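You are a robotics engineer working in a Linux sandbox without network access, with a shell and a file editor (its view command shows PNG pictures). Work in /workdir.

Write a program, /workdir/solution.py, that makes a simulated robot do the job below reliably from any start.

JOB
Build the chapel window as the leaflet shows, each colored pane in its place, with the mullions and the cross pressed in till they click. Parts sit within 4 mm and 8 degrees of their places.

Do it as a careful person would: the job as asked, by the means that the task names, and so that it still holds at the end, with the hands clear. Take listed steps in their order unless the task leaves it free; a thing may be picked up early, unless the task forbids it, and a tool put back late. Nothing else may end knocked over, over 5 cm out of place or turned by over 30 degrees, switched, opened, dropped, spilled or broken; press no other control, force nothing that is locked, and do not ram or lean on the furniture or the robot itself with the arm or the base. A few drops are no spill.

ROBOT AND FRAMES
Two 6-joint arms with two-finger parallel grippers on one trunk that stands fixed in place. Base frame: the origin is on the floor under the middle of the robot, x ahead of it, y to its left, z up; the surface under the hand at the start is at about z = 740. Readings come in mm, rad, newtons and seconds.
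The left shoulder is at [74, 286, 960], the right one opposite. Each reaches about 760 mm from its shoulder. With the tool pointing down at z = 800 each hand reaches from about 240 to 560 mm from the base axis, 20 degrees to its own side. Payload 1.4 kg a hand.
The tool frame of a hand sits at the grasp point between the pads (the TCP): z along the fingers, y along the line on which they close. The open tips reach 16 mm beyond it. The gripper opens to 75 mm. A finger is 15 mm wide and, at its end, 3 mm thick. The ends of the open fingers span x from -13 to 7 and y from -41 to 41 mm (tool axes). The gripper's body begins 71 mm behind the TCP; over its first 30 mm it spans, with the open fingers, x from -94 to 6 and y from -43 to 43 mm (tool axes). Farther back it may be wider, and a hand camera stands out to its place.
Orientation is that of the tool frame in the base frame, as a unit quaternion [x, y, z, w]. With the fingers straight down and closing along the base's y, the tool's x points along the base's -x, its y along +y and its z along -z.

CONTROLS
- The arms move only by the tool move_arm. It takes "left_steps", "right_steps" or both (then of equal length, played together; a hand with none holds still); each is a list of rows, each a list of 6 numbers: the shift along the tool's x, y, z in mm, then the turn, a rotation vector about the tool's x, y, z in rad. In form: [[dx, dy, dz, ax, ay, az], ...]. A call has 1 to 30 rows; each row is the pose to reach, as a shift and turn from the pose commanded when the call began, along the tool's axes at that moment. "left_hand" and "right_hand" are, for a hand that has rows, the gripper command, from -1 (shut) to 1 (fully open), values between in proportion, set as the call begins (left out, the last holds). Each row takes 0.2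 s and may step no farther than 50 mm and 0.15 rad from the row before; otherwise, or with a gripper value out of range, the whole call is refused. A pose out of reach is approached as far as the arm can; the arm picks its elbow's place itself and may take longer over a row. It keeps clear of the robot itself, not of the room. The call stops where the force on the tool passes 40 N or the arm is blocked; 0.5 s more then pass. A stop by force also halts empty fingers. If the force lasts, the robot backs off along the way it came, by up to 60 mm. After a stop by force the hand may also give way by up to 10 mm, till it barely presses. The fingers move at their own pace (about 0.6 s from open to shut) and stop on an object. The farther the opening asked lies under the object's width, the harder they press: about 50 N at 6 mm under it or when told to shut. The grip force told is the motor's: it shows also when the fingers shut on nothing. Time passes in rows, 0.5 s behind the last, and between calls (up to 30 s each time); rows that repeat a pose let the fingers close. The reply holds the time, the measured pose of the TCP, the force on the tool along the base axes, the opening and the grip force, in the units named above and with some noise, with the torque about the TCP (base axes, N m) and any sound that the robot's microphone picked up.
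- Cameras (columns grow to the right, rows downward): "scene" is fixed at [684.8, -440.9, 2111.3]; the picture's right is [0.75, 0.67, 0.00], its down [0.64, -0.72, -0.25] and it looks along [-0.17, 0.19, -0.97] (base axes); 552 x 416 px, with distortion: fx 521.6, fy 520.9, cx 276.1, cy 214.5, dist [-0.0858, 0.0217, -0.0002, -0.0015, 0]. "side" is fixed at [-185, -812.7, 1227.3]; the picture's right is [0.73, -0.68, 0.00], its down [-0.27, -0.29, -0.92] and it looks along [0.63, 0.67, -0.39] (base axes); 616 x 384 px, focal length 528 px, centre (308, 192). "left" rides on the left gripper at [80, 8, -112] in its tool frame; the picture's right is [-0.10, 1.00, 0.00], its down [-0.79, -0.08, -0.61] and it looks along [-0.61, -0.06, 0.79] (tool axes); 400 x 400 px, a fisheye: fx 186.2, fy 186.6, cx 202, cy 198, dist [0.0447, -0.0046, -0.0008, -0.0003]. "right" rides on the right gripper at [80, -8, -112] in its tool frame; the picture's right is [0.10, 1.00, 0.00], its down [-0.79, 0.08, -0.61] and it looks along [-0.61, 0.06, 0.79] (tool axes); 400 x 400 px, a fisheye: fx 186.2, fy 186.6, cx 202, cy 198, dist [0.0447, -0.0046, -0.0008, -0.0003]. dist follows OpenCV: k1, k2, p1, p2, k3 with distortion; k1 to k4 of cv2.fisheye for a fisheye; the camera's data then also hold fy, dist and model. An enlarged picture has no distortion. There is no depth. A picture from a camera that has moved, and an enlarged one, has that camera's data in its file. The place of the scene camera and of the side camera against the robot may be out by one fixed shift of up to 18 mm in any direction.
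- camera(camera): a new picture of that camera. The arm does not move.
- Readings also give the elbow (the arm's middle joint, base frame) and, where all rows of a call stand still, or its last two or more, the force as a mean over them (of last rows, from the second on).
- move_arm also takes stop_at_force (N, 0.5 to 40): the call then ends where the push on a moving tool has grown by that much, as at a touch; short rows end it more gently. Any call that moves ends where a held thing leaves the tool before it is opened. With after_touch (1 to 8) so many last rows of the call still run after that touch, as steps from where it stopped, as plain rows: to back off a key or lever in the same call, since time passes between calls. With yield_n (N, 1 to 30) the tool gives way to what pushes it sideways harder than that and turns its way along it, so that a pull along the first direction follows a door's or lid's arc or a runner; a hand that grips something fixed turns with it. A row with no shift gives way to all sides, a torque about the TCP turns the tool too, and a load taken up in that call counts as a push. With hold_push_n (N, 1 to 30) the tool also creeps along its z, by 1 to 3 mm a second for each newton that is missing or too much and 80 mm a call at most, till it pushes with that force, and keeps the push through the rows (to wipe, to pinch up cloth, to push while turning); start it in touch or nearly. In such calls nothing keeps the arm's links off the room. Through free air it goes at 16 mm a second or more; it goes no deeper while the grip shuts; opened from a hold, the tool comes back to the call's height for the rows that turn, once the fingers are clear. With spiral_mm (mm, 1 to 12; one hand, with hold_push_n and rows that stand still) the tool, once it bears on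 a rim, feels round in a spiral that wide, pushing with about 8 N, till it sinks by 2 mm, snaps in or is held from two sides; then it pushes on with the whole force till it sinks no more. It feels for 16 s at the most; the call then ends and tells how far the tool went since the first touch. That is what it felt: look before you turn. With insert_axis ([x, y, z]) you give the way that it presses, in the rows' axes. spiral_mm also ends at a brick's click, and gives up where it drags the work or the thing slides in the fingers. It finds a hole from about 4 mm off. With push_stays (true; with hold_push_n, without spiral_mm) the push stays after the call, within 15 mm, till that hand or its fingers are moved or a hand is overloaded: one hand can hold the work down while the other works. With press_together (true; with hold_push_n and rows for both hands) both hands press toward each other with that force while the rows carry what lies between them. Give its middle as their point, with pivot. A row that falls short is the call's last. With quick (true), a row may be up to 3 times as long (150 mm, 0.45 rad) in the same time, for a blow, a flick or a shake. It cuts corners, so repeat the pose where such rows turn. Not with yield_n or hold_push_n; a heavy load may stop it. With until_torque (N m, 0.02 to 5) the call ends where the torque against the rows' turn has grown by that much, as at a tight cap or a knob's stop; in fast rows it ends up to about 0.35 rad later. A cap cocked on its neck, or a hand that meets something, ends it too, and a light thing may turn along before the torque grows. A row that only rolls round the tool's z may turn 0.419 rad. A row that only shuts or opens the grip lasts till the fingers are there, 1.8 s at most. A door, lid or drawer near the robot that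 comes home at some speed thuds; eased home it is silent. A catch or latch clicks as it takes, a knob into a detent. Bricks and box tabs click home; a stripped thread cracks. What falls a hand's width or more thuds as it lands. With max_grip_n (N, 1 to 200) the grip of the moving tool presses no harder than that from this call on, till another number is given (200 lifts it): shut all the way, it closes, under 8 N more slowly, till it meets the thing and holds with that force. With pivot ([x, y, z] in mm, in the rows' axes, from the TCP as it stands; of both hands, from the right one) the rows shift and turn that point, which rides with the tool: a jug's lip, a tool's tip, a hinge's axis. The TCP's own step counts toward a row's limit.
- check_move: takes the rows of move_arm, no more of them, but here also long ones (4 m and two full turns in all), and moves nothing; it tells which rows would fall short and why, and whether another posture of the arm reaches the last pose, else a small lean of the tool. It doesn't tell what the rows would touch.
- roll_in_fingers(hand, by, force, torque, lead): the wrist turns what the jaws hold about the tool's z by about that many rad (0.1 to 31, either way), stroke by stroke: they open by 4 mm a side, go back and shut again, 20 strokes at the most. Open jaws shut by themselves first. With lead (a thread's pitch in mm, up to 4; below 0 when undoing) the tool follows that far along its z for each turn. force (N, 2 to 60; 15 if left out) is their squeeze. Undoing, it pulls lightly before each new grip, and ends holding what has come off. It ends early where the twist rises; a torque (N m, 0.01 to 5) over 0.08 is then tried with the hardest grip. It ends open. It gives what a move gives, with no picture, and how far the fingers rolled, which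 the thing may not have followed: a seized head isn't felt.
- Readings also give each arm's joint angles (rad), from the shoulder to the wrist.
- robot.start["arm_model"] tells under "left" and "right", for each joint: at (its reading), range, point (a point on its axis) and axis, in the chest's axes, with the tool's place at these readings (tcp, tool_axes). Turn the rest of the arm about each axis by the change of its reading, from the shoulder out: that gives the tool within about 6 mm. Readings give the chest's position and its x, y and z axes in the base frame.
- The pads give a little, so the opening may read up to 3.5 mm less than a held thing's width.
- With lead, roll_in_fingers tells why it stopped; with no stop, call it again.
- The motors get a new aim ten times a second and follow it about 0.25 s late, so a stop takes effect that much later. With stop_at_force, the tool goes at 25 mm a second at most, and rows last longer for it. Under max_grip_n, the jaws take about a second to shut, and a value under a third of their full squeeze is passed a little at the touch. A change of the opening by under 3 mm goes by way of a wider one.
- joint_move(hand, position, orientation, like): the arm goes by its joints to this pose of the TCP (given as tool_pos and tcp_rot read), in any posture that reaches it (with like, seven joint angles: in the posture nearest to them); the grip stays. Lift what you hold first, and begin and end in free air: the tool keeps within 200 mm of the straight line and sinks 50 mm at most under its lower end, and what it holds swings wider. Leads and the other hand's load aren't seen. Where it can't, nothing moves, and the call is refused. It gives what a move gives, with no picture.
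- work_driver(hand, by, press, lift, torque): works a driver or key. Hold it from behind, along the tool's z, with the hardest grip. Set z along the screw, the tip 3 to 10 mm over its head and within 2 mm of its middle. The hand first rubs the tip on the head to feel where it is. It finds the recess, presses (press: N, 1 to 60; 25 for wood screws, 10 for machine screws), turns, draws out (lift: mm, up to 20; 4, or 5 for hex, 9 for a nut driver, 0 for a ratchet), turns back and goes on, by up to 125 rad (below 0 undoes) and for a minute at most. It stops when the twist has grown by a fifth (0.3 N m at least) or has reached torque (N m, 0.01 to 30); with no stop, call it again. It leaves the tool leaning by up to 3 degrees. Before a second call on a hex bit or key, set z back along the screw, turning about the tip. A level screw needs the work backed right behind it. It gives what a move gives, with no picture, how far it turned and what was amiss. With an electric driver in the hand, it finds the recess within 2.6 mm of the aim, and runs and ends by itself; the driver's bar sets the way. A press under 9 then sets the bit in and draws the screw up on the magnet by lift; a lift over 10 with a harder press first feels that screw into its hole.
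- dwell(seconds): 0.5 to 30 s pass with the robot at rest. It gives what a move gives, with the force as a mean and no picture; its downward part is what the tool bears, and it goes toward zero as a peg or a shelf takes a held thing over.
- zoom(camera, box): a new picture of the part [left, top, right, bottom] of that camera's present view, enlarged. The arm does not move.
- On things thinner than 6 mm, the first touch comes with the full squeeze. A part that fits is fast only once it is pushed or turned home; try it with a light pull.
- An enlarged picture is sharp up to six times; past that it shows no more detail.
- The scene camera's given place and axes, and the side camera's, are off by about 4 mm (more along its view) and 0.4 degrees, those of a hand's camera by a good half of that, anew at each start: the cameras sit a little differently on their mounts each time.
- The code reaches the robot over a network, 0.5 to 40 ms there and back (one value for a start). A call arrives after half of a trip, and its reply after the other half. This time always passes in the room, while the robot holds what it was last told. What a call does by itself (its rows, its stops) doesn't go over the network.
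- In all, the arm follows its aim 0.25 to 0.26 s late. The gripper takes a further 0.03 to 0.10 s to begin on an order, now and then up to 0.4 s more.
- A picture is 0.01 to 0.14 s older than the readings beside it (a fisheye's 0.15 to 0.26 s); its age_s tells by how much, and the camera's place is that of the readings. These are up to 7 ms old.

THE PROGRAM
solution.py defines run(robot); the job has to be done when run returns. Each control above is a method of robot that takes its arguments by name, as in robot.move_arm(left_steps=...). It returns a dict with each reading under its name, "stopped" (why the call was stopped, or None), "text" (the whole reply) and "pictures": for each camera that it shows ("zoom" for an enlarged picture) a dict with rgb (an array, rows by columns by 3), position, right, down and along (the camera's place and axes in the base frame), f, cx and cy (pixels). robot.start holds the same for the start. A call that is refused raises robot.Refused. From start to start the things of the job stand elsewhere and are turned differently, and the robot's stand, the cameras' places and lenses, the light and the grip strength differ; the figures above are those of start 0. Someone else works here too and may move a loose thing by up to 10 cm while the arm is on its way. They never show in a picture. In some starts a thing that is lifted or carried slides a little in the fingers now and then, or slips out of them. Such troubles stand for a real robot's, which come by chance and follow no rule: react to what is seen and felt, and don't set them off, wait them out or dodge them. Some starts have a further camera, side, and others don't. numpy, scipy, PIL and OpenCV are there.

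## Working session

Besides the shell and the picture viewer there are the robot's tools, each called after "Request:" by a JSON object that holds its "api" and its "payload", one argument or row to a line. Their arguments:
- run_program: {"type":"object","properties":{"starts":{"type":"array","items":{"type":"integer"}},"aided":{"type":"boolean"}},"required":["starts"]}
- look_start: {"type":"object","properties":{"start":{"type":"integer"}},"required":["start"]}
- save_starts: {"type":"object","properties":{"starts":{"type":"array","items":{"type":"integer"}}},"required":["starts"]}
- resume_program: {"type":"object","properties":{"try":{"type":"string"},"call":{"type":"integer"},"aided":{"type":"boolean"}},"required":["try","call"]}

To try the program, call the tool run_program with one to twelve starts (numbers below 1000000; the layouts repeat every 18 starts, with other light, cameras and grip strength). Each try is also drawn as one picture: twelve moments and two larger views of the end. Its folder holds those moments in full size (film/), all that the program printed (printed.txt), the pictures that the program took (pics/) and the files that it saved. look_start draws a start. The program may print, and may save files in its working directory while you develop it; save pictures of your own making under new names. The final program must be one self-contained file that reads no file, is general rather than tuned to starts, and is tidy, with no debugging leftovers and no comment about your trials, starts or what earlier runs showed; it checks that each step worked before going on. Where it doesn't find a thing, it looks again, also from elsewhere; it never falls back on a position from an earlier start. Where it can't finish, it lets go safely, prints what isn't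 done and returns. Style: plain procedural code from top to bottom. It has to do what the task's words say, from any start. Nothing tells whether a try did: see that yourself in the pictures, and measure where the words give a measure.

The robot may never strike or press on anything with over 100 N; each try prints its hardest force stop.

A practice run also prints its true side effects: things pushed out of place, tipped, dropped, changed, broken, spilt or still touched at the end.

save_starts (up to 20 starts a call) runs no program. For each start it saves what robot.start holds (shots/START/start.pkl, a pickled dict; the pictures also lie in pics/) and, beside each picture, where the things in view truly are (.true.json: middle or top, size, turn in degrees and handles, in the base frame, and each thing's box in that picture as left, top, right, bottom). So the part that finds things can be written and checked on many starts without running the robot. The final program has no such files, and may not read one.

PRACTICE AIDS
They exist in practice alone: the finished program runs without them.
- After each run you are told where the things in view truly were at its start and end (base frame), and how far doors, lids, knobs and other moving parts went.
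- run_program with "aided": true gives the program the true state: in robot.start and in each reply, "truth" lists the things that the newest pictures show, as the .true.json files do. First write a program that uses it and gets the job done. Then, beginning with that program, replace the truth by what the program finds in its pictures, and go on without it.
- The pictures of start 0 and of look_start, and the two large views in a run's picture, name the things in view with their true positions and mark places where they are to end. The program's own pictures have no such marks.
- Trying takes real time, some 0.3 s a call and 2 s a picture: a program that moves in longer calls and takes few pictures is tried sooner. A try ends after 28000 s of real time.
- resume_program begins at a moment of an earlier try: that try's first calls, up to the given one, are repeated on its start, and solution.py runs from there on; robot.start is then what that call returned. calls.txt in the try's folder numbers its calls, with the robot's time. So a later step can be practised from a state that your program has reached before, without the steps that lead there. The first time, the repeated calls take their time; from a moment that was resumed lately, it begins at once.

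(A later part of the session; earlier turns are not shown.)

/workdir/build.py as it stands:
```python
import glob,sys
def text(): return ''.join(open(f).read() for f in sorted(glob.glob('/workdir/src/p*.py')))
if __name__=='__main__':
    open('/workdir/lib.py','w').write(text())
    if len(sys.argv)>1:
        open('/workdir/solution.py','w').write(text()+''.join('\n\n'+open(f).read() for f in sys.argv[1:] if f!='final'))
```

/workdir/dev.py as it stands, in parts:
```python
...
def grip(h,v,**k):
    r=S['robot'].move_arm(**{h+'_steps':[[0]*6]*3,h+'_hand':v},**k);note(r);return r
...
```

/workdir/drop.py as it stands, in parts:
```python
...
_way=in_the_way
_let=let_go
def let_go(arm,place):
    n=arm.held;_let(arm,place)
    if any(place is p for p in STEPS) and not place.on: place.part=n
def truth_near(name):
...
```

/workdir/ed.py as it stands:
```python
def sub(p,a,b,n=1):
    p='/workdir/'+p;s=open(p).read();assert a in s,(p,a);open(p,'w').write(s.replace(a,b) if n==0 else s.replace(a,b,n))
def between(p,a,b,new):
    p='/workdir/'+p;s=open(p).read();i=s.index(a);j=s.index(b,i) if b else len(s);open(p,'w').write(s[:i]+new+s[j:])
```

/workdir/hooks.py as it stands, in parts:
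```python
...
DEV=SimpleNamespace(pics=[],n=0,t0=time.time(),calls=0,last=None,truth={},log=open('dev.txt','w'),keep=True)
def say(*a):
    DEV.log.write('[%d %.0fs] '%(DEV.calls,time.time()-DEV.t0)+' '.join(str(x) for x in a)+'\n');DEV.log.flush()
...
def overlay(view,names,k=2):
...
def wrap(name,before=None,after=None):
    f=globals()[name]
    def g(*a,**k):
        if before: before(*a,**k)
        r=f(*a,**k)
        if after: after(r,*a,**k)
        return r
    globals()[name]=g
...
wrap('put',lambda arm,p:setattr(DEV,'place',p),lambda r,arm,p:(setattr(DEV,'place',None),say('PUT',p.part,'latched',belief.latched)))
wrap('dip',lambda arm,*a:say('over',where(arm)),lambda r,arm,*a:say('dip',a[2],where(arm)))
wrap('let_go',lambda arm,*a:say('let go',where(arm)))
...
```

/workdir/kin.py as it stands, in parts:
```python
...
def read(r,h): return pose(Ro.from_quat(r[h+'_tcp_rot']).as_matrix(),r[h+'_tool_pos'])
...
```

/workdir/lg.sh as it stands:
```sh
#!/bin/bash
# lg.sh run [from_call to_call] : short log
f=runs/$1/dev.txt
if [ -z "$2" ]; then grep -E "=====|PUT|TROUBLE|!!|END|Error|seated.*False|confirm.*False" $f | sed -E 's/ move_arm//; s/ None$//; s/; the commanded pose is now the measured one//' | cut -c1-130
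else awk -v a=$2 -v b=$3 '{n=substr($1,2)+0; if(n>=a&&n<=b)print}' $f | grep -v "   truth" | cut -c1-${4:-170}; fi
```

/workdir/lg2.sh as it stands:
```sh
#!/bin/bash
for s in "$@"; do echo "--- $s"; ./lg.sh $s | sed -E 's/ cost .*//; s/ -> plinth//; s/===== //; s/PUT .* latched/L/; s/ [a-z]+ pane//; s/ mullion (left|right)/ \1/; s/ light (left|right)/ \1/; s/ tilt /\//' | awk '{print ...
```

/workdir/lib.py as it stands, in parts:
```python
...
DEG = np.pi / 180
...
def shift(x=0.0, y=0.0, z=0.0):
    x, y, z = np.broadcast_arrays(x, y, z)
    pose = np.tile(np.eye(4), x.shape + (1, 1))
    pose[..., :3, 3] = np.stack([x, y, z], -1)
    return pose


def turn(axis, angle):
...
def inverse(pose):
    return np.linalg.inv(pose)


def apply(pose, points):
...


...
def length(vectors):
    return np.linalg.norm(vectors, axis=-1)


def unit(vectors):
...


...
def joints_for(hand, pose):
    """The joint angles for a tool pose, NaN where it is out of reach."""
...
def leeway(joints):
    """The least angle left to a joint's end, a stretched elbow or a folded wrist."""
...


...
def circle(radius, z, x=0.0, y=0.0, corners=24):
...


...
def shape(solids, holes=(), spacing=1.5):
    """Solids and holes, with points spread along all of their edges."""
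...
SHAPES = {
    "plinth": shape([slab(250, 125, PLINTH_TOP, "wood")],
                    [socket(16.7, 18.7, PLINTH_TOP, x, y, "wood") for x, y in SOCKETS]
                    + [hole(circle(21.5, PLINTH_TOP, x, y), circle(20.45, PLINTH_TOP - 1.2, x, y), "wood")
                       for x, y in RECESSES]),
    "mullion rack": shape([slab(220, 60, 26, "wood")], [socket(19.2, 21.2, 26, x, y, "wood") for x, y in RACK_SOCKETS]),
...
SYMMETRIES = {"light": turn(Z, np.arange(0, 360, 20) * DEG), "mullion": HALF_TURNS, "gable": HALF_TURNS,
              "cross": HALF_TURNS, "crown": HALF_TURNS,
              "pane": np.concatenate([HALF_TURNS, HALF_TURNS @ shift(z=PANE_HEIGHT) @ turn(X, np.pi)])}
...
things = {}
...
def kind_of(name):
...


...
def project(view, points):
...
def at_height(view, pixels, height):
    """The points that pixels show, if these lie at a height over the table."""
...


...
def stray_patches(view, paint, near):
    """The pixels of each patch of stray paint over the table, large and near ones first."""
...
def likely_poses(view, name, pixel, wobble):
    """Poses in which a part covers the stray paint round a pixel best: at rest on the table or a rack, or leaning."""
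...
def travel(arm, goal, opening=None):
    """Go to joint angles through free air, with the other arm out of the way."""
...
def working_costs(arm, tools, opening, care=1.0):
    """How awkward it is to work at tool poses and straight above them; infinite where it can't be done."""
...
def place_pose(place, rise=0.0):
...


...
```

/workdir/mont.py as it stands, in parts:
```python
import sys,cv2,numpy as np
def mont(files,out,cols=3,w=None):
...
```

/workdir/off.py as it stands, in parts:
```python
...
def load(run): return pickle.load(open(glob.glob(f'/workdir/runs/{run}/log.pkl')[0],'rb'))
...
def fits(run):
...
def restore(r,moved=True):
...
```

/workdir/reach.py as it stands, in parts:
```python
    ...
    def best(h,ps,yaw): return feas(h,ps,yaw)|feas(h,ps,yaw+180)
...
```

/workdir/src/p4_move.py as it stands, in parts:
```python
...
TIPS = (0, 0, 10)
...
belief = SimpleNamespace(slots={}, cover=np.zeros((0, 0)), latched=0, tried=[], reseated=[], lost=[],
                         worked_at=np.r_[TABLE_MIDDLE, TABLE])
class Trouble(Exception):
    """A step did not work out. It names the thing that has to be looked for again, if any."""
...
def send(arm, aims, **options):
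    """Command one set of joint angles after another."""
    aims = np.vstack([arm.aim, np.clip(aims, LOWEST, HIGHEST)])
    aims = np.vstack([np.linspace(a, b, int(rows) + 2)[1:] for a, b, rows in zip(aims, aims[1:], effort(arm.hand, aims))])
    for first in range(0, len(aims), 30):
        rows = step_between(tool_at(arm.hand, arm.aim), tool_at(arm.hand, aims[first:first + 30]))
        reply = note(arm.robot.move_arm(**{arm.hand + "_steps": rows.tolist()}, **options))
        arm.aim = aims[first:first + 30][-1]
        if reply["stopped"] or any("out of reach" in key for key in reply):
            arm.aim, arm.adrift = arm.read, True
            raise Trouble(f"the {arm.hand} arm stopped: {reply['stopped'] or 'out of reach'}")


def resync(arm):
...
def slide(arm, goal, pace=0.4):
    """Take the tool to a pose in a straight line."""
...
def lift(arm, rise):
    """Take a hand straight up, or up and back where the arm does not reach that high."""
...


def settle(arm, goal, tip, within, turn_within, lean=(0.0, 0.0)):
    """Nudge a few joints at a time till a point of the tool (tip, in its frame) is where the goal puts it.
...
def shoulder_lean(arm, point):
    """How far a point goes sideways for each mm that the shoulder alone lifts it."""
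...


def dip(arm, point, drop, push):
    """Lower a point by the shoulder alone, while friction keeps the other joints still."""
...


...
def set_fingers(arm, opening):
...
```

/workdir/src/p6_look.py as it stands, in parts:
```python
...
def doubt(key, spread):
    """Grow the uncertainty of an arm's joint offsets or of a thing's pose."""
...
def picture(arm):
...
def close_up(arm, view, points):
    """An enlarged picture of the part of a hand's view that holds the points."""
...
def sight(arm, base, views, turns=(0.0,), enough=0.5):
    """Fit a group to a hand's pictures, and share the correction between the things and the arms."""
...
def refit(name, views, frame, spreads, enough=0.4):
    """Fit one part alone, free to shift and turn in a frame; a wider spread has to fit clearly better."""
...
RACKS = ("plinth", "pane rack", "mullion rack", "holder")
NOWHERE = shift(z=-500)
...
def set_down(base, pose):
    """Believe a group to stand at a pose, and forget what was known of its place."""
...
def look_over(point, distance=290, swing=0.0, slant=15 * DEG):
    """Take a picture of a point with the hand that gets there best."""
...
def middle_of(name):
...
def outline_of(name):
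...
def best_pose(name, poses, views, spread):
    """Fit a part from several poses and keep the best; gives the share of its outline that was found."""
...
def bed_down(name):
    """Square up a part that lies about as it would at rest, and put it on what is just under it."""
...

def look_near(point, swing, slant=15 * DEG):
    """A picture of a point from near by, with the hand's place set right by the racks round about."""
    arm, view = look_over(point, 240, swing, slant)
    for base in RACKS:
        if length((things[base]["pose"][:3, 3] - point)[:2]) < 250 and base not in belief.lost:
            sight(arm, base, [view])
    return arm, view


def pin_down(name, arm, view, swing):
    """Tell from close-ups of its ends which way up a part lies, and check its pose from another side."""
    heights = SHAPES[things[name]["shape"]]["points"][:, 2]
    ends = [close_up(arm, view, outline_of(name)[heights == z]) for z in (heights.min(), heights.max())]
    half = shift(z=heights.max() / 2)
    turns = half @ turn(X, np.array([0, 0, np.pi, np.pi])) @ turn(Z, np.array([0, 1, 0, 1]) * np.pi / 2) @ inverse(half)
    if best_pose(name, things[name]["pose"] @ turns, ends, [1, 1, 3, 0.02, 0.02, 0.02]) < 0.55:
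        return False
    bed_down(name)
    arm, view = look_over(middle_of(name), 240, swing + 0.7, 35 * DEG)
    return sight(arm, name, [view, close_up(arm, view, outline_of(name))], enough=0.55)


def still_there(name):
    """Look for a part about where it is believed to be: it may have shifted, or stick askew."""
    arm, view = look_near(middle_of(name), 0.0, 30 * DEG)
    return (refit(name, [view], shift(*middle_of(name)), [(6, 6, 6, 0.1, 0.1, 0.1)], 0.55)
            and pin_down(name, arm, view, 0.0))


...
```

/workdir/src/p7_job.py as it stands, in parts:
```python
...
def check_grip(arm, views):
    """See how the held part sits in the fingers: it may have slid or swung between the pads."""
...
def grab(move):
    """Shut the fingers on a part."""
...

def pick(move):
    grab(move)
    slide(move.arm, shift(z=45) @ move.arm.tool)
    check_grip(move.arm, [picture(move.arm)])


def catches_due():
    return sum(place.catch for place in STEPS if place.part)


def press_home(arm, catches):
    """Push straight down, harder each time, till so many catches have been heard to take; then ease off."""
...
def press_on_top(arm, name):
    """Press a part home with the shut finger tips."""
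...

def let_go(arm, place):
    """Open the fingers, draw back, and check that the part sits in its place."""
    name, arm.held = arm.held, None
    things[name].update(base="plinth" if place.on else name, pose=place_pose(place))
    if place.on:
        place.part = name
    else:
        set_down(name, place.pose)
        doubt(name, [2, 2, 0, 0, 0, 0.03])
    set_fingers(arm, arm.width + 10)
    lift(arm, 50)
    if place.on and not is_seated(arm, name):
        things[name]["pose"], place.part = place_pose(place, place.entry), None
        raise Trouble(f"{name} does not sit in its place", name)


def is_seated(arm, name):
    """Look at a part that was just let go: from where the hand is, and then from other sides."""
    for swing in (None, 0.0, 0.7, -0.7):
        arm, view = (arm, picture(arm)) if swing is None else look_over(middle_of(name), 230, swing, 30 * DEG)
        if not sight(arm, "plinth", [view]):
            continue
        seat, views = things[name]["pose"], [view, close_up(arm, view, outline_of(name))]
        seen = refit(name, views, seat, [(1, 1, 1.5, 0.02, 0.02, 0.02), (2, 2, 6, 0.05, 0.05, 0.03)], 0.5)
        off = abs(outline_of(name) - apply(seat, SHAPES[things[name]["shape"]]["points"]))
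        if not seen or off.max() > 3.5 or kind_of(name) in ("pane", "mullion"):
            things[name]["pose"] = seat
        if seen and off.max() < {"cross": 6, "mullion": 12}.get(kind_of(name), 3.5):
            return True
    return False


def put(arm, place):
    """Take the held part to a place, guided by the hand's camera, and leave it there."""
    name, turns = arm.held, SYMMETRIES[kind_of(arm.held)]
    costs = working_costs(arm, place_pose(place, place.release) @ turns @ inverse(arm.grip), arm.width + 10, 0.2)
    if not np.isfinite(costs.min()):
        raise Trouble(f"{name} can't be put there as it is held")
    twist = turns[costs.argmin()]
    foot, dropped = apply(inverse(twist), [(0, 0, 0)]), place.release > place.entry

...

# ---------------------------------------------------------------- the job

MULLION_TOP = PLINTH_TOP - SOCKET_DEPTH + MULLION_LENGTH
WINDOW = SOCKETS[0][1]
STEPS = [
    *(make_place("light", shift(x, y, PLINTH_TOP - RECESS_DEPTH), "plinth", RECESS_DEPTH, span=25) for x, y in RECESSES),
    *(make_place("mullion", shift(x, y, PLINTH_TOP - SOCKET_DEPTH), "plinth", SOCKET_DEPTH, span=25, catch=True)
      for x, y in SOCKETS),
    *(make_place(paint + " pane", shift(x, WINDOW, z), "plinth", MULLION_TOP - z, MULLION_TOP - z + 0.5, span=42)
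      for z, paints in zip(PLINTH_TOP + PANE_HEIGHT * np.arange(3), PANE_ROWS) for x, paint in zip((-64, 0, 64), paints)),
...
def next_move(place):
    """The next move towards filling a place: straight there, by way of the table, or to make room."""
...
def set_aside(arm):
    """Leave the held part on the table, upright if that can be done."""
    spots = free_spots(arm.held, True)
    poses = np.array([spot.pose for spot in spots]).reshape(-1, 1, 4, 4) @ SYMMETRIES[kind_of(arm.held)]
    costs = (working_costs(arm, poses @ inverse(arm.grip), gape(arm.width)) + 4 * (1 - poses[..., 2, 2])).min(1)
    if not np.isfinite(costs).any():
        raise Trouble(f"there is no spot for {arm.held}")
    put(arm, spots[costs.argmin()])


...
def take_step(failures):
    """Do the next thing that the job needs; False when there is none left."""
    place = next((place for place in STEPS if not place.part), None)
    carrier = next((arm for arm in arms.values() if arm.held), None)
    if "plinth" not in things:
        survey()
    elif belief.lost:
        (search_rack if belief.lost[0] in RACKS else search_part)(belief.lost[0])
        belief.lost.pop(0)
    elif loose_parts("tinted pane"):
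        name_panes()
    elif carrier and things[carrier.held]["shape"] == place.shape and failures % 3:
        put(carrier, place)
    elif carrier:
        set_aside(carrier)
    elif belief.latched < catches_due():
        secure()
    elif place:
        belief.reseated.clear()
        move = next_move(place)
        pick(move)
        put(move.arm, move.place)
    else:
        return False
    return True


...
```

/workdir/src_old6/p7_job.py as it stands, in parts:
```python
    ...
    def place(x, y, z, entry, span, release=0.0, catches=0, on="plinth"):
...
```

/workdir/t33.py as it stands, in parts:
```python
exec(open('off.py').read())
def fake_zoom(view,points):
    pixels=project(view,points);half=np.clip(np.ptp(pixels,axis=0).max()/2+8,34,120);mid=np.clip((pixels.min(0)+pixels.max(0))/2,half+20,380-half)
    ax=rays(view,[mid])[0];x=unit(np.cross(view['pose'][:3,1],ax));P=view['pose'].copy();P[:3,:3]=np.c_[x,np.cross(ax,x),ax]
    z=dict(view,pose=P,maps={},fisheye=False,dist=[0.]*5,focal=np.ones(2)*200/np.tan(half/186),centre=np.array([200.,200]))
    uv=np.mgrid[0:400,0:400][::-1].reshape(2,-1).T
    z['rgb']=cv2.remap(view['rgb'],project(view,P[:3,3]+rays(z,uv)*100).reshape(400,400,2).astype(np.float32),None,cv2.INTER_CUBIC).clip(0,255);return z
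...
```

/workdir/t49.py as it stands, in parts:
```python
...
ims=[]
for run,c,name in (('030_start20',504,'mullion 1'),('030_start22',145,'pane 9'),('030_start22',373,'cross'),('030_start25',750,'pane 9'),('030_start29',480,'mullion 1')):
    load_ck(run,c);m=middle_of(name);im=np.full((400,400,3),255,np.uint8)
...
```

View /workdir/runs/031_start37/film.png

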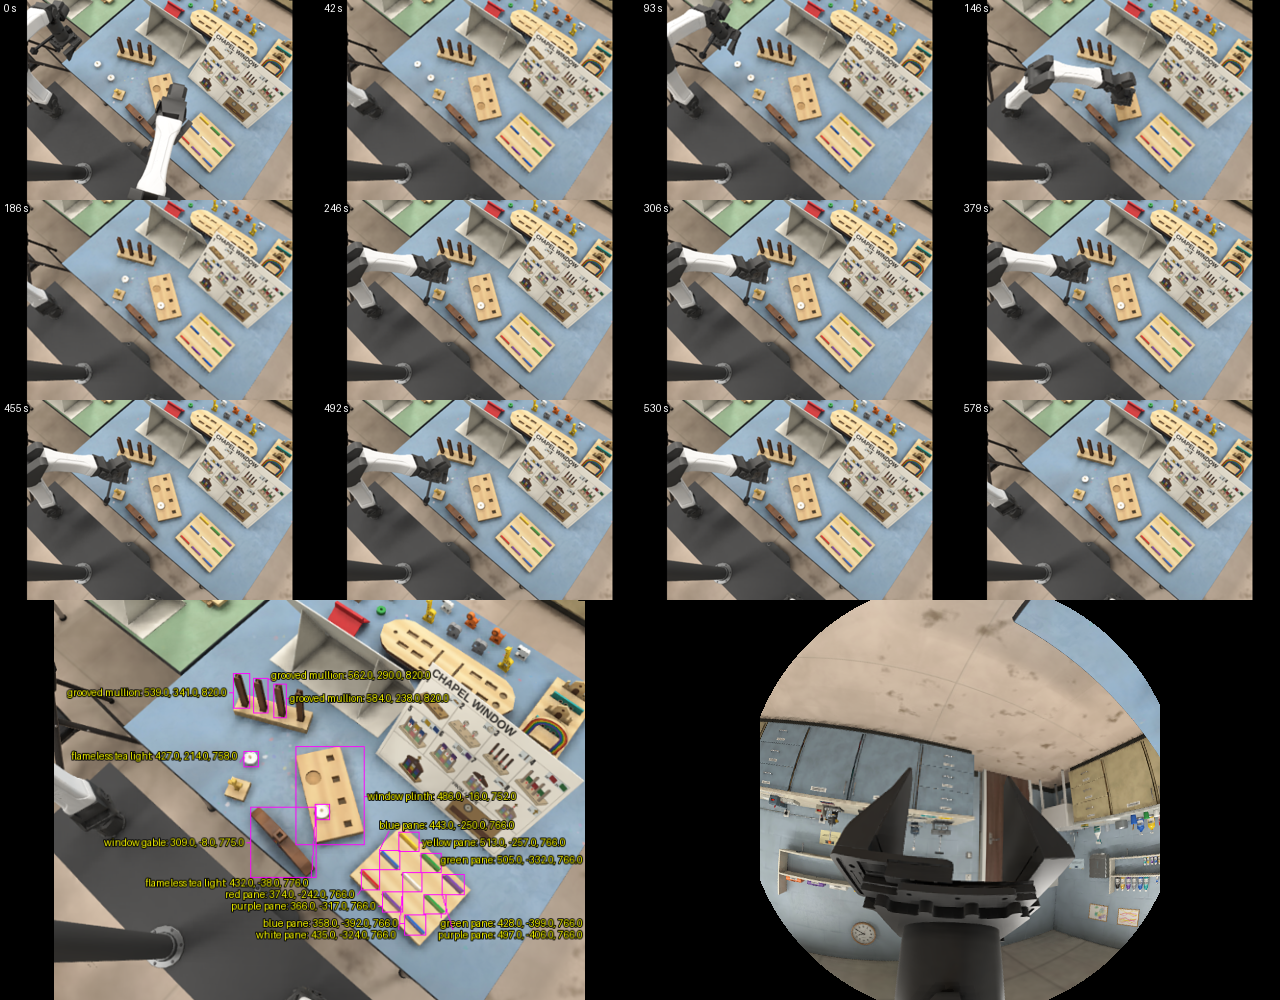

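```bash
cd /workdir && ./lg.sh 031_start39 199 208 260; ./lg.sh 031_start45 180 186 260; grep -E "^ *(201|202|203|204)\b" runs/031_start39/calls.txt | cut -c1-420; ./lg.sh 031_start45 62 106 200 | grep -v "fit#"; ./lg.sh 031_start45 590 646 200 | grep -v "fit#"
```

```text
[199 473s]   fit#89 mullion 3 2 found 0.94 move [-0.   0.   0.1] [ 0. -0. -0.]
[199 473s]   fit#90 mullion 3 2 found 0.94 move [-0.1  0.  -0. ] [ 0.  -0.1 -0. ]
[199 474s]   fit#91 plinth 2 found 0.93 move [0.3 0.2 0.5] [-0. -0.  0.]
[199 474s]    look [ 0.4 -0.2 -0.5] [1.5 3.2 6.6] tilt 0.3 F[ 1.6 -1.3  0.9]
[199 474s]     settle (0.7, 0.012) 
[199 474s] over [1.5 3.2 6.6] tilt 0.3 F[ 1.6 -1.3  0.9]
[200 477s] dip 0.8 [-0.3 -0.6 -8.7] tilt 1.6 F[ 2.  -0.6 -0.5]
[202 483s]    !! move_arm snap None
[202 483s] pressed [  0.5  -1.  -16.8] tilt 0.2 F[-1.4 -0.6  3.8] [-1.4 -0.6  3.8] 3 of 3
[202 483s] let go [  0.5  -1.  -16.8] tilt 0.2 F[-1.4 -0.6  3.8]
[203 486s]    !! left hand out of reach, approached as far as the arm can row 1 (row 1: the arm can't take that pose from this posture; short by 0.0 mm and 0.052 rad)
[203 486s] TROUBLE the left arm stopped: out of reach | missing None [(None, 25.0), (None, 75.0)]
[180 453s] dip 2.0 [  0.2   1.6 -11.2] tilt 1.3 F[ 3.1 -3.4  0.1]
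[182 461s]    !! move_arm snap None
[182 461s] pressed [  0.1   0.6 -16.7] tilt 0.3 F[ 2.9 -3.5  5.4] [ 2.9 -3.5  5.4] 1 of 1
[182 461s] let go [  0.1   0.6 -16.7] tilt 0.3 F[ 2.9 -3.5  5.4]
[183 463s]    !! left hand out of reach, approached as far as the arm can row 1 (row 1: the arm can't take that pose from this posture; short by 0.0 mm and 0.052 rad)
[183 463s] TROUBLE the left arm stopped: out of reach | missing None [(None, 25.1), (None, 74.9)]
201 400.0 s move_arm
202 401.5 s move_arm
203 403.8 s move_arm
204 403.8 s camera
[63 195s]    look [ 0.9 -0.8 -0.2] [-0.9 -2.5  6.5] tilt 0.6 F[ 1.9 -0.8  0.2]
[66 200s]     settle (0.7, 0.012) (1.0 -0.2 0.7|0.5) (-0.6 0.8 -0.6|0.2) (-0.5 0.7 -0.4|0.2)
[68 203s]    look [-0.1  0.4 -0.3] [-1.1 -1.   5.8] tilt 0.8 F[ 0.5  0.  -0.2]
[73 214s]     settle (0.7, 0.012) (-0.7 -0.1 0.0|0.6) (0.2 -0.9 0.3|0.3) (0.2 -0.7 0.1|0.4) (-1.5 1.1 -0.2|0.9) (0.3 0.1 0.2|0.5)
[75 217s]    look [ 0.1 -0.2  0.3] [-2.5 -2.9  6.3] tilt 0.6 F[ 0.6 -0.9 -0.4]
[75 217s]     settle (0.7, 0.012) 
[75 217s] over [-2.5 -2.9  6.3] tilt 0.6 F[ 0.6 -0.9 -0.4]
[76 220s] dip 0.8 [ 1.1  0.4 -6.2] tilt 1.8 F[-2.9  1.8  0.6]
[76 220s] let go [ 1.1  0.4 -6.2] tilt 1.8 F[-2.9  1.8  0.6]
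[80 227s] seated light 1 True
[80 227s] PUT light 1 latched 0
[80 227s] ===== light 2 light -> plinth left 38 tilt 0 cost 0.69
[87 248s]     settle (2.0, 0.03) (1.7 -0.3 2.1|0.4) (-1.3 -0.5 -3.3|0.4) (0.6 -0.4 2.3|0.5) (0.1 -0.5 -0.0|0.2)
[91 255s]     settle (0.8, 0.015) (-0.7 0.5 -1.7|0.4) (-0.4 0.0 -1.3|0.6)
[92 257s] closed 36.2 [-0.12  0.    1.44]
[94 261s] TROUBLE light 2 can't be put there as it is held | missing None [('light 2', 36.2), (None, 74.9)]
[99 267s] TROUBLE light 2 can't be put there as it is held | missing None [('light 2', 36.2), (None, 74.9)]
[104 272s] TROUBLE light 2 can't be put there as it is held | missing None [('light 2', 36.2), (None, 74.9)]
[590 1431s]     settle (2.0, 0.03) (-1.0 1.3 -1.4|0.2) (1.1 0.2 1.3|0.6)
[594 1437s]     settle (0.8, 0.015) (-1.4 0.7 -0.7|0.9) (-0.2 0.1 0.4|0.5)
[595 1439s] closed 55.5 [-0.02  0.   -0.45]
[608 1474s]     settle (0.7, 0.012) (2.7 -0.4 3.4|0.8) (2.0 -0.3 2.4|0.8) (1.3 0.5 0.1|0.4) (0.6 0.5 0.2|0.2) (0.8 0.4 0.2|0.4) (0.5 -0.0 -0.0|0.3)
[610 1476s]     settle (0.7, 0.012) 
[610 1476s] over [-3.6  2.9  6.4] tilt 0.7 F[-1.6  1.5 -0.2]
[611 1479s] dip 0.8 [-3.9  2.5  6. ] tilt 0.7 F[-1.8  1.1  4.1]
[611 1479s] over [-3.9  2.5  6. ] tilt 0.7 F[-1.8  1.1  4.1]
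[612 1482s] dip 2.0 [-3.9  2.6  5.9] tilt 0.7 F[-4.4  2.   4.9]
[616 1492s]     settle (0.7, 0.012) (-0.5 0.5 0.4|0.3) (2.1 -1.3 0.6|0.6) (0.4 -0.3 0.6|0.2)
[618 1494s]     settle (0.7, 0.012) 
[618 1494s] over [-3.4  3.3  6.5] tilt 0.2 F[-1.9  1.6 -0.4]
[619 1497s] dip 0.8 [-3.4  3.5  6.1] tilt 0.3 F[-0.6  0.9  4. ]
[619 1497s] over [-3.4  3.5  6.1] tilt 0.3 F[-0.6  0.9  4. ]
[620 1500s] dip 2.0 [-3.1  3.6  5.9] tilt 0.3 F[-3.5  3.8  4.3]
[622 1505s]     settle (0.7, 0.012) (-0.3 0.1 0.6|0.3)
[624 1507s]     settle (0.7, 0.012) 
[624 1507s] over [-3.   4.1  6.7] tilt 0.4 F[-4.9  3.5 -0.3]
[625 1511s] dip 0.8 [-3.2  3.8  5.9] tilt 0.4 F[-4.1  1.9  3.5]
[625 1511s] over [-3.2  3.8  5.9] tilt 0.4 F[-4.1  1.9  3.5]
[626 1514s] dip 2.0 [-2.8  4.3  5.9] tilt 0.4 F[-3.4  2.3  4.7]
[629 1523s]     settle (0.7, 0.012) (-0.7 -0.8 0.7|0.2) (-0.1 -0.2 0.8|0.5)
[631 1525s]     settle (0.7, 0.012) 
[631 1525s] over [-2.8  1.7  6.7] tilt 0.5 F[-1.9  1.4  0. ]
[632 1528s] dip 0.8 [-3.2  1.5  6. ] tilt 0.4 F[-1.  1.  5.]
[632 1528s] over [-3.2  1.5  6. ] tilt 0.4 F[-1.  1.  5.]
[633 1531s] dip 2.0 [-2.8  1.5  5.8] tilt 0.3 F[-2.3  0.8  5.3]
[633 1531s] TROUBLE pane 5 does not go in | missing None [(None, 65.7), ('pane 5', 55.5)]
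[639 1541s] TROUBLE pane 5 can't be put there as it is held | missing None [(None, 65.7), ('pane 5', 55.5)]
[644 1551s] TROUBLE pane 5 can't be put there as it is held | missing None [(None, 65.7), ('pane 5', 55.5)]
```

```bash
cd /workdir && ./lg2.sh 031_start45 | sed -n '1,26p' | cut -c1-150; cat > t50.py <<'E'
exec(open('off.py').read())
def sights(run):
    L=[]
    with open(f'runs/{run}/sights.pkl','rb') as f:
        while True:
            try: L.append(pickle.load(f))
            except EOFError: return L
for run,cs in (('031_start39',(139,166,199,231)),('031_start45',(178,217,248,276,610,618,631)),('030_start22',(502,))):
    L=sights(run)
    for c in cs:
        s=[s for s in L if s['call']<=c][-1];print(run,s['call'],s['hand'],'aim',s['aim'],'read-aim',s['read']-s['aim'],'off',s['after'])
E
python3 t50.py; ls runs/031_start45/tr_0633*; ./lg.sh 031_start45 629 631 | grep fit
```

```text
--- 031_start45
[38] light 1 left 38/24 ; [80] L 0
[80] light 2 left 38/0 ; [94] TROUBLE light 2 can't be put there as it is held | missing None [('light 2', 36.2), (None, 74.9)]
[99] TROUBLE light 2 can't be put there as it is held | missing None [('light 2', 36.2), (None, 74.9)]
[104] TROUBLE light 2 can't be put there as it is held | missing None [('light 2', 36.2), (None, 74.9)]
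[122] L 0
[122] light 2 left 38/24 ; [151] L 0
[151] mullion 1 left 16/56 ; [182] !! snap ; [183] !! left hand out of reach, approached as far as the arm can row 1 (row 1: the arm can't take that p
[189] mullion 2 left 16/40 ; [220] !! snap ; [224] L 2
[224] mullion 3 left 16/32 ; [251] !! snap ; [256] L 3
[256] mullion 4 left 16/24 ; [279] !! snap ; [283] L 4
[283] pane 2 right 56/32 ; [313] !! thud ; [316] L 4
[317] pane 9 -> [ 459. -489.] right 56/8 ; [340] L 4
[340] pane 9 right 56/40 ; [370] L 4
[371] pane 4 -> [ 348. -101.] right 56/0 ; [392] L 4
[392] pane 4 left 56/32 ; [422] L 4
[423] pane 6 -> [ 416. -511.] right 56/0 ; [447] L 4
[447] pane 6 right 56/32 ; [474] L 4
[474] pane 3 right 56/40 ; [500] L 4
[501] pane 7 -> [ 404. -486.] right 56/8 ; [526] L 4
[526] pane 7 right 56/48 ; [559] L 4
[559] pane 1 right 56/32 ; [585] L 4
[586] pane 5 -> [ 456. -498.] right 56/0 ; [633] TROUBLE pane 5 does not go in | missing None [(None, 65.7), ('pane 5', 55.5)]
[639] TROUBLE pane 5 can't be put there as it is held | missing None [(None, 65.7), ('pane 5', 55.5)]
[644] TROUBLE pane 5 can't be put there as it is held | missing None [(None, 65.7), ('pane 5', 55.5)]
[667] L 4
031_start39 139 left aim [0.14  0.328 1.775 0.457 1.627 0.124] read-aim [-0.001  0.011  0.003  0.003 -0.001  0.002] off [ 0.021 -0.002  0.004  0.018  0.01  -0.013]
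031_start39 166 left aim [0.316 0.282 1.901 0.245 1.753 0.262] read-aim [ 0.001  0.008  0.     0.006 -0.    -0.002] off [ 0.018 -0.005  0.01   0.013  0.01  -0.013]
031_start39 199 left aim [0.476 0.383 1.755 0.332 1.858 0.387] read-aim [-0.001  0.004  0.005  0.002 -0.003 -0.005] off [ 0.021 -0.001  0.008  0.014  0.012 -0.013]
031_start39 231 left aim [0.632 0.436 1.751 0.174 2.005 0.467] read-aim [ 0.002  0.007  0.004  0.006 -0.003 -0.003] off [ 0.016 -0.001  0.009  0.014  0.009 -0.018]
031_start45 178 left aim [0.9   0.864 1.083 0.491 2.337 0.722] read-aim [ 0.    -0.003  0.008  0.005  0.    -0.001] off [-0.014  0.006  0.008  0.017  0.011  0.011]
031_start45 216 left aim [0.755 0.76  1.131 0.714 2.074 0.724] read-aim [-0.001  0.001  0.006  0.003 -0.004 -0.001] off [-0.008  0.004  0.007  0.023  0.016  0.021]
031_start45 239 left aim [0.632 0.616 1.261 0.797 1.924 0.638] read-aim [-0.001  0.003  0.001  0.004 -0.001  0.001] off [-0.012  0.     0.007  0.024  0.01   0.021]
031_start45 276 left aim [0.481 0.571 1.38  0.797 1.788 0.53 ] read-aim [0.001 0.003 0.002 0.002 0.003 0.001] off [-0.011 -0.007  0.015  0.02   0.009  0.022]
031_start45 610 right aim [-0.568  0.991  1.185  1.006  1.537  0.895] read-aim [-0.    -0.005  0.009 -0.002 -0.005 -0.   ] off [ 0.036 -0.001 -0.017 -0.012  0.033 -0.075]
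031_start45 618 right aim [-0.573  0.998  1.176  1.014  1.528  0.891] read-aim [ 0.001 -0.006  0.007 -0.001 -0.003  0.001] off [ 0.036 -0.001 -0.017 -0.012  0.033 -0.075]
031_start45 631 right aim [-0.575  0.992  1.192  1.003  1.517  0.887] read-aim [-0.    -0.01   0.011 -0.002 -0.005  0.001] off [ 0.036 -0.001 -0.017 -0.012  0.033 -0.075]
030_start22 501 left aim [1.007 0.77  1.24  0.411 2.318 0.741] read-aim [ 0.     0.001  0.006  0.001 -0.     0.001] off [-0.009  0.023 -0.017  0.028  0.01  -0.034]
runs/031_start45/tr_0633_left.png
runs/031_start45/tr_0633_right.png
runs/031_start45/tr_0633_scene.png
[631 1525s]   fit#257 pane 5 2 found 1.00 move [ 0.  -0.  -0.1] [ 0.  0. -0.]
[631 1525s]   fit#258 plinth 2 found 0.00 move [0. 0. 0.] [0. 0. 0.]
```

```bash
cd /workdir && python3 - <<'E'
import cv2,numpy as np
a=[cv2.imread('runs/031_start45/tr_0633_%s.png'%c) for c in ('right','scene')]
cv2.imwrite('v/a.png',np.hstack([cv2.resize(i,(int(i.shape[1]*700/i.shape[0]),700),interpolation=cv2.INTER_CUBIC) for i in a]))
E
./lg.sh 031_start45 596 611 | cut -c1-150; ./lg.sh 031_start45 428 447 | grep -E "dip|over|look|plinth"; ./lg.sh 031_start45 510 526 | grep -E "dip|over|look|plinth"; grep -n "out of reach" runs/0*/dev.txt | grep "!!" | cut -c1-30,100-260
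```

```text
[597 1444s]   fit#246 pane 5 1 found 0.83 move [-0.   0.   0.8] [0.1 0.2 0.1]
[597 1444s]   fit#247 pane 5 1 found 0.79 move [-0.4  0.   1.2] [0.  0.1 0. ]
[597 1444s]   fit#248 pane 5 1 found 0.79 move [-0.2  0.   1.1] [0.1 0.2 0.1]
[601 1456s]   fit#249 pane 5 2 found 1.00 move [-0.2  1.1  1.6] [-0.8 -0.4 -0.2]
[601 1456s]   fit#250 plinth 2 found 0.00 move [0. 0. 0.] [0. 0. 0.]
[608 1474s]     settle (0.7, 0.012) (2.7 -0.4 3.4|0.8) (2.0 -0.3 2.4|0.8) (1.3 0.5 0.1|0.4) (0.6 0.5 0.2|0.2) (0.8 0.4 0.2|0.4) (0.5 -0.0 -0.0|0.3)
[610 1476s]   fit#251 pane 5 2 found 1.00 move [0.1 0.2 0.4] [-0.3  0.1 -0.1]
[610 1476s]   fit#252 plinth 2 found 0.00 move [0. 0. 0.] [0. 0. 0.]
[610 1476s]     settle (0.7, 0.012) 
[610 1476s] over [-3.6  2.9  6.4] tilt 0.7 F[-1.6  1.5 -0.2]
[611 1479s] dip 0.8 [-3.9  2.5  6. ] tilt 0.7 F[-1.8  1.1  4.1]
[611 1479s] over [-3.9  2.5  6. ] tilt 0.7 F[-1.8  1.1  4.1]
[440 1082s]   fit#182 plinth 2 found 0.00 move [0. 0. 0.] [0. 0. 0.]
[444 1089s]   fit#184 plinth 2 found 0.00 move [0. 0. 0.] [0. 0. 0.]
[444 1089s] over [ 1.2 -5.3  7.4] tilt 0.4 F[-2.2  0.9  0. ]
[445 1092s] dip 0.8 [ 0.7 -3.6  4. ] tilt 0.1 F[-1.2  2.1  2.9]
[447 1096s] ===== pane 6 blue pane -> plinth right 56 tilt 32 cost 0.74
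[517 1259s]   fit#217 plinth 2 found 1.00 move [ 0.4 -0.4  0.6] [-0.  -0.2  0. ]
[517 1259s]    look [ 0.4  0.4 -0.5] [-1.4 -2.5 28.7] tilt 1.0 F[-0.9  0.2  0.4]
[523 1271s]   fit#219 plinth 2 found 0.62 move [-0.3  0.3  0.1] [ 0. -0.  0.]
[523 1271s]    look [-0.2  0.1 -0.1] [-2.  -4.8  6.6] tilt 0.2 F[-1.8  1.6  0.6]
[523 1271s] over [-2.  -4.8  6.6] tilt 0.2 F[-1.8  1.6  0.6]
[524 1274s] dip 0.8 [-1.9 -3.7  4.2] tilt 0.2 F[-3.4  1.4  2.6]
[526 1278s] ===== pane 7 blue pane -> plinth right 56 tilt 48 cost 1.21
runs/019_start7/dev.txt:376:[4 can row 6 (row 6: the arm would meet the robot's body; short by 7.0 mm and 0.017 rad)
runs/028_start18/dev.txt:243:[ can row 1 (row 1: the arm can't take that pose from this posture; short by 0.0 mm and 0.122 rad)
runs/028_start18/dev.txt:255:[ can row 1 (row 1: the arm can't take that pose from this posture; short by 0.0 mm and 0.105 rad)
runs/028_start18/dev.txt:267:[ can row 1 (row 1: the arm can't take that pose from this posture; short by 0.0 mm and 0.105 rad)
runs/028_start18/dev.txt:349:[m can row 1 (row 1: the arm can't take that pose from this posture; short by 0.0 mm and 0.087 rad)
runs/028_start18/dev.txt:426:[m can row 1 (row 1: the arm can't take that pose from this posture; short by 0.0 mm and 0.105 rad)
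runs/030_start22/dev.txt:630:[ can row 1 (row 1: the arm can't take that pose from this posture; short by 0.0 mm and 0.07 rad)
runs/031_start39/dev.txt:176:[can row 1 (row 1: the arm can't take that pose from this posture; short by 0.0 mm and 0.052 rad)
runs/031_start39/dev.txt:200:[can row 1 (row 1: the arm can't take that pose from this posture; short by 0.0 mm and 0.052 rad)
runs/031_start45/dev.txt:147:[can row 1 (row 1: the arm can't take that pose from this posture; short by 0.0 mm and 0.052 rad)
```

View /workdir/v/a.png

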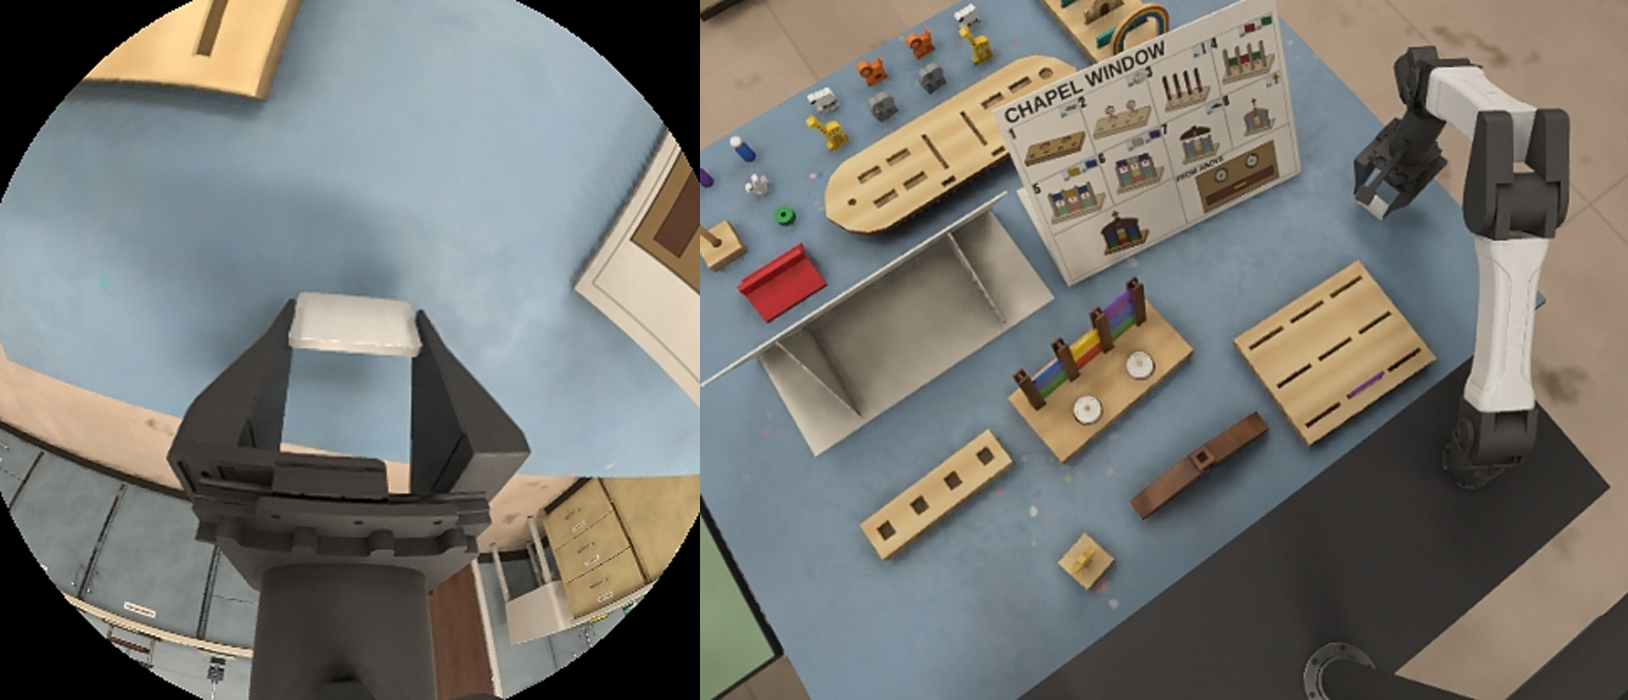

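```bash
cd /workdir && python3 - <<'E'
from ed import *
sub('src/p4_move.py','''            arm.aim, arm.adrift = arm.read, True
            raise Trouble(f"the {arm.hand} arm stopped: {reply['stopped'] or 'out of reach'}")
''','''            arm.aim, arm.adrift = arm.read, True
            if reply["stopped"] or abs(rows).max() > 1e-6:
                raise Trouble(f"the {arm.hand} arm stopped: {reply['stopped'] or 'out of reach'}")
''')
between('src/p6_look.py','def look_near','def pin_down','''def sight_racks(arm, view, point):
    """Set a hand's place right by the racks round a point."""
    for base in RACKS:
        if length((things[base]["pose"][:3, 3] - point)[:2]) < 250 and base not in belief.lost:
            sight(arm, base, [view])


def look_near(point, swing, slant):
    arm, view = look_over(point, 240, swing, slant)
    sight_racks(arm, view, point)
    return arm, view


''')
between('src/p6_look.py','def pin_down','def still_there','''def pin_down(name, arm, view, swing):
    """Tell from close-ups of its ends which way up a part lies, and check its pose from another side."""
    if kind_of(name) != "light":
        heights = SHAPES[things[name]["shape"]]["points"][:, 2]
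        ends = [close_up(arm, view, outline_of(name)[heights == z]) for z in (heights.min(), heights.max())]
        half = shift(z=heights.max() / 2)
        turns = half @ turn(X, np.array([0, 0, 180, 180]) * DEG) @ turn(Z, np.array([0, 90, 0, 90]) * DEG) @ inverse(half)
        if best_pose(name, things[name]["pose"] @ turns, ends, [1, 1, 3, 0.02, 0.02, 0.02]) < 0.55:
            return False
    bed_down(name)
    arm, view = look_over(middle_of(name), 240, swing + 0.7, 35 * DEG)
    return sight(arm, name, [view, close_up(arm, view, outline_of(name))], enough=0.55)


''')
between('src/p7_job.py','def let_go','def is_seated','''def let_go(arm, place):
    """Open the fingers, draw back, and check that the part sits in its place."""
    name, arm.held = arm.held, None
    things[name].update(base="plinth", pose=place_pose(place))
    place.part = name
    set_fingers(arm, arm.width + 10)
    lift(arm, 50)
    if not is_seated(arm, name):
        things[name]["pose"], place.part = place_pose(place, place.entry), None
        raise Trouble(f"{name} does not sit in its place", name)


''')
between('src/p7_job.py','def put(','\n\n# ---------------------------------------------------------------- the job','''def best_twist(arm, place):
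    """The turn, among those that leave the held part as it is, with which it goes to a place best."""
    turns = SYMMETRIES[kind_of(arm.held)]
    costs = working_costs(arm, place_pose(place, place.release + 2) @ turns @ inverse(arm.grip), arm.width + 10, 0.2)
    if not np.isfinite(costs.min()):
        raise Trouble(f"{arm.held} can't be put there as it is held")
    return turns[costs.argmin()]


def leave(arm, spot):
    """Lower the held part till it is felt to touch the table, and leave it there."""
    name, pose = arm.held, spot.pose @ best_twist(arm, spot)
    belief.worked_at = spot.pose[:3, 3]
    travel(arm, joints_for(arm.hand, shift(z=28) @ pose @ inverse(arm.grip)))
    view = picture(arm)
    check_grip(arm, [view, close_up(arm, view, outline_of(name))])
    sight_racks(arm, view, spot.pose[:3, 3])
    slide(arm, shift(z=14) @ pose @ inverse(arm.grip))
    settle(arm, shift(z=11) @ pose @ inverse(arm.grip), TIPS, 2.0, 0.012)
    for drop in (8, 7, 7, 7):
        height = middle_of(name)[2]
        dip(arm, middle_of(name), drop, 0.8)
        if height - middle_of(name)[2] < drop - 3:
            break
    arm.held, things[name]["base"] = None, name
    set_down(name, shift(*(things[name]["pose"] - pose)[:2, 3]) @ pose)
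    doubt(name, [4, 4, 0, 0, 0, 0.04])
    set_fingers(arm, arm.width + 10)
    lift(arm, 50)


def put(arm, place):
    """Take the held part to its place in the window, guided by the hand's camera, and leave it there."""
    name, twist = arm.held, best_twist(arm, place)
    foot, dropped = apply(inverse(twist), [(0, 0, 0)]), place.release > place.entry

    def goal(rise):
        return place_pose(place, rise) @ twist @ inverse(arm.grip)

    def foot_now():
        return apply(things[name]["pose"], foot)[0]

    def height():
        return foot_now()[2] - place_pose(place)[2, 3]

    def look():
        view = picture(arm)
        mouth = apply(place_pose(place, place.entry), circle(place.span, 0, corners=8))
        views = [view, close_up(arm, view, np.vstack([mouth, foot_now()]))]
        if not check_grip(arm, views):
            raise Trouble(f"{name} is not seen in the hand")
        if not sight(arm, "plinth", views):
            raise Trouble("the plinth is not where it was", "plinth")
        if place.on == "gable":
            refit("gable", views, things["gable"]["pose"], [(1.2, 0.6, 0.3, 0.01, 0.002, 0.005)])

    def line_up(aside):
        slide(arm, goal(place.entry + 9))
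        for count in range(5):
            lean = shoulder_lean(arm, foot_now())
            across = lean * (6.5 if dropped else 8.5) + aside * unit((foot_now() - (arm.tool @ arm.mount)[:3, 3])[:2])
            was_there = settle(arm, shift(*across) @ goal(place.entry + 6), apply(arm.grip, foot)[0], 0.7, 0.012, lean)
            if count and was_there:
                break
            look()

    def enter():
        low = max(place.release, place.entry - 7)
        for push, slack in ((0.0, 2.2), (0.0, 3.3), (0.3, 3.3)) if dropped else ((0.8, 2.2), (2.0, 2.2)):
            dip(arm, foot_now(), height() - low, push)
            if height() < low + slack:
                return True
        return False

    belief.worked_at = place_pose(place)[:3, 3]
    asides = (-40, 40) if name == "gable" and abs(arm.grip[1, 1]) > 0.7 else (0,)
    hovers = joints_for(arm.hand, goal(place.entry + 25) @ shift(y=np.array(asides)))
    travel(arm, hovers[leeway(hovers).argmax()])
    look()
    for aside in (0.0, 0.0, 1.4, -1.4):
        line_up(aside)
        if enter():
            break
    else:
        raise Trouble(f"{name} does not go in")
    if place.catch and not place.release:
        slide(arm, goal(0))
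        press_home(arm, catches_due() + 1)
    let_go(arm, place)
    if place.catch and place.release:
        press_on_top(arm, name)


def carry_out(move):
    """Pick a part up and take it to the window, or to a spot on the table."""
    grab(move)
    slide(move.arm, shift(z=45) @ move.arm.tool)
    check_grip(move.arm, [picture(move.arm)])
    (put if move.place.on else leave)(move.arm, move.place)
''')
between('src/p7_job.py','def pick(move)','def catches_due','')
sub('src/p7_job.py','''        pick(move)
        put(move.arm, move.place)
        return
''','''        carry_out(move)
        return
''')
sub('src/p7_job.py','''        move = next_move(place)
        pick(move)
        put(move.arm, move.place)
''','''        carry_out(next_move(place))
''')
sub('src/p7_job.py','    put(arm, spots[costs.argmin()])','    leave(arm, spots[costs.argmin()])')
sub('hooks.py',"wrap('dip',","wrap('leave',lambda arm,p:setattr(DEV,'place',p),lambda r,arm,p:(setattr(DEV,'place',None),say('PUT table latched',belief.latched)))\nwrap('dip',")
sub('drop.py','''_let=let_go
def let_go(arm,place):
    n=arm.held;_let(arm,place)
    if any(place is p for p in STEPS) and not place.on: place.part=n''','''_let=leave
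def leave(arm,place):
    n=arm.held;_let(arm,place)
    if any(place is p for p in STEPS): place.part=n
_put=put
def put(arm,place): (_put if place.on else leave)(arm,place)''')
E
cat > t51.py <<'E'
exec(open('off.py').read().replace('XXX',''))
src=open('t33.py').read();exec(src[src.index('def fake_zoom'):src.index('ims=[]')])
ims=[]
for run in ('031_start37','031_start39','031_start42','031_start45','030_start20','030_start22','030_start25','030_start29'):
    F=fits(run)
    for name in ('gable',):
        r=[r for r in F.values() if r['names']==[name] and r['views'][0]['fisheye']][0];view=restore(r)[0];P=things[name]['pose'];point=middle_of(name);things[name]['pose']=NOWHERE
        ps=stray_patches(view,SHAPES[things[name]['shape']]['solids'][0]['paint'],point)
        pixels=ps[0];middle=pixels.mean(0);zoom=fake_zoom(view,at_height(view,middle+1.5*(pixels-middle),0))
        poses=likely_poses(zoom,name,project(zoom,at_height(view,[middle],0))[0],0)
        f=best_pose(name,poses,[zoom],[2,2,6,.01,.01,.06]);print(run,name,len(ps),'%.2f'%f,(middle_of(name)-point).round(),things[name]['pose'][2,:3].round(1))
        ims.append(overlay(zoom,[name],1))
mont(ims,'v/a.png',4)
E
python3 t51.py
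```

```text
031_start37 gable 4 0.75 [-0.  1.  1.] [ 0. -0.  1.]
031_start39 gable 3 0.93 [-0. -0.  1.] [0. 0. 1.]
031_start42 gable 4 0.95 [-0.  0.  0.] [-0.  0.  1.]
031_start45 gable 3 0.90 [-0.  0.  1.] [0. 0. 1.]
030_start20 gable 2 0.91 [-0. -0.  0.] [-0. -0.  1.]
030_start22 gable 1 0.82 [-0. -0.  0.] [ 0. -0.  1.]
030_start25 gable 2 0.66 [-0. -0.  1.] [ 0. -0.  1.]
030_start29 gable 8 0.67 [ 0.  0. -0.] [-0.  0.  1.]
```

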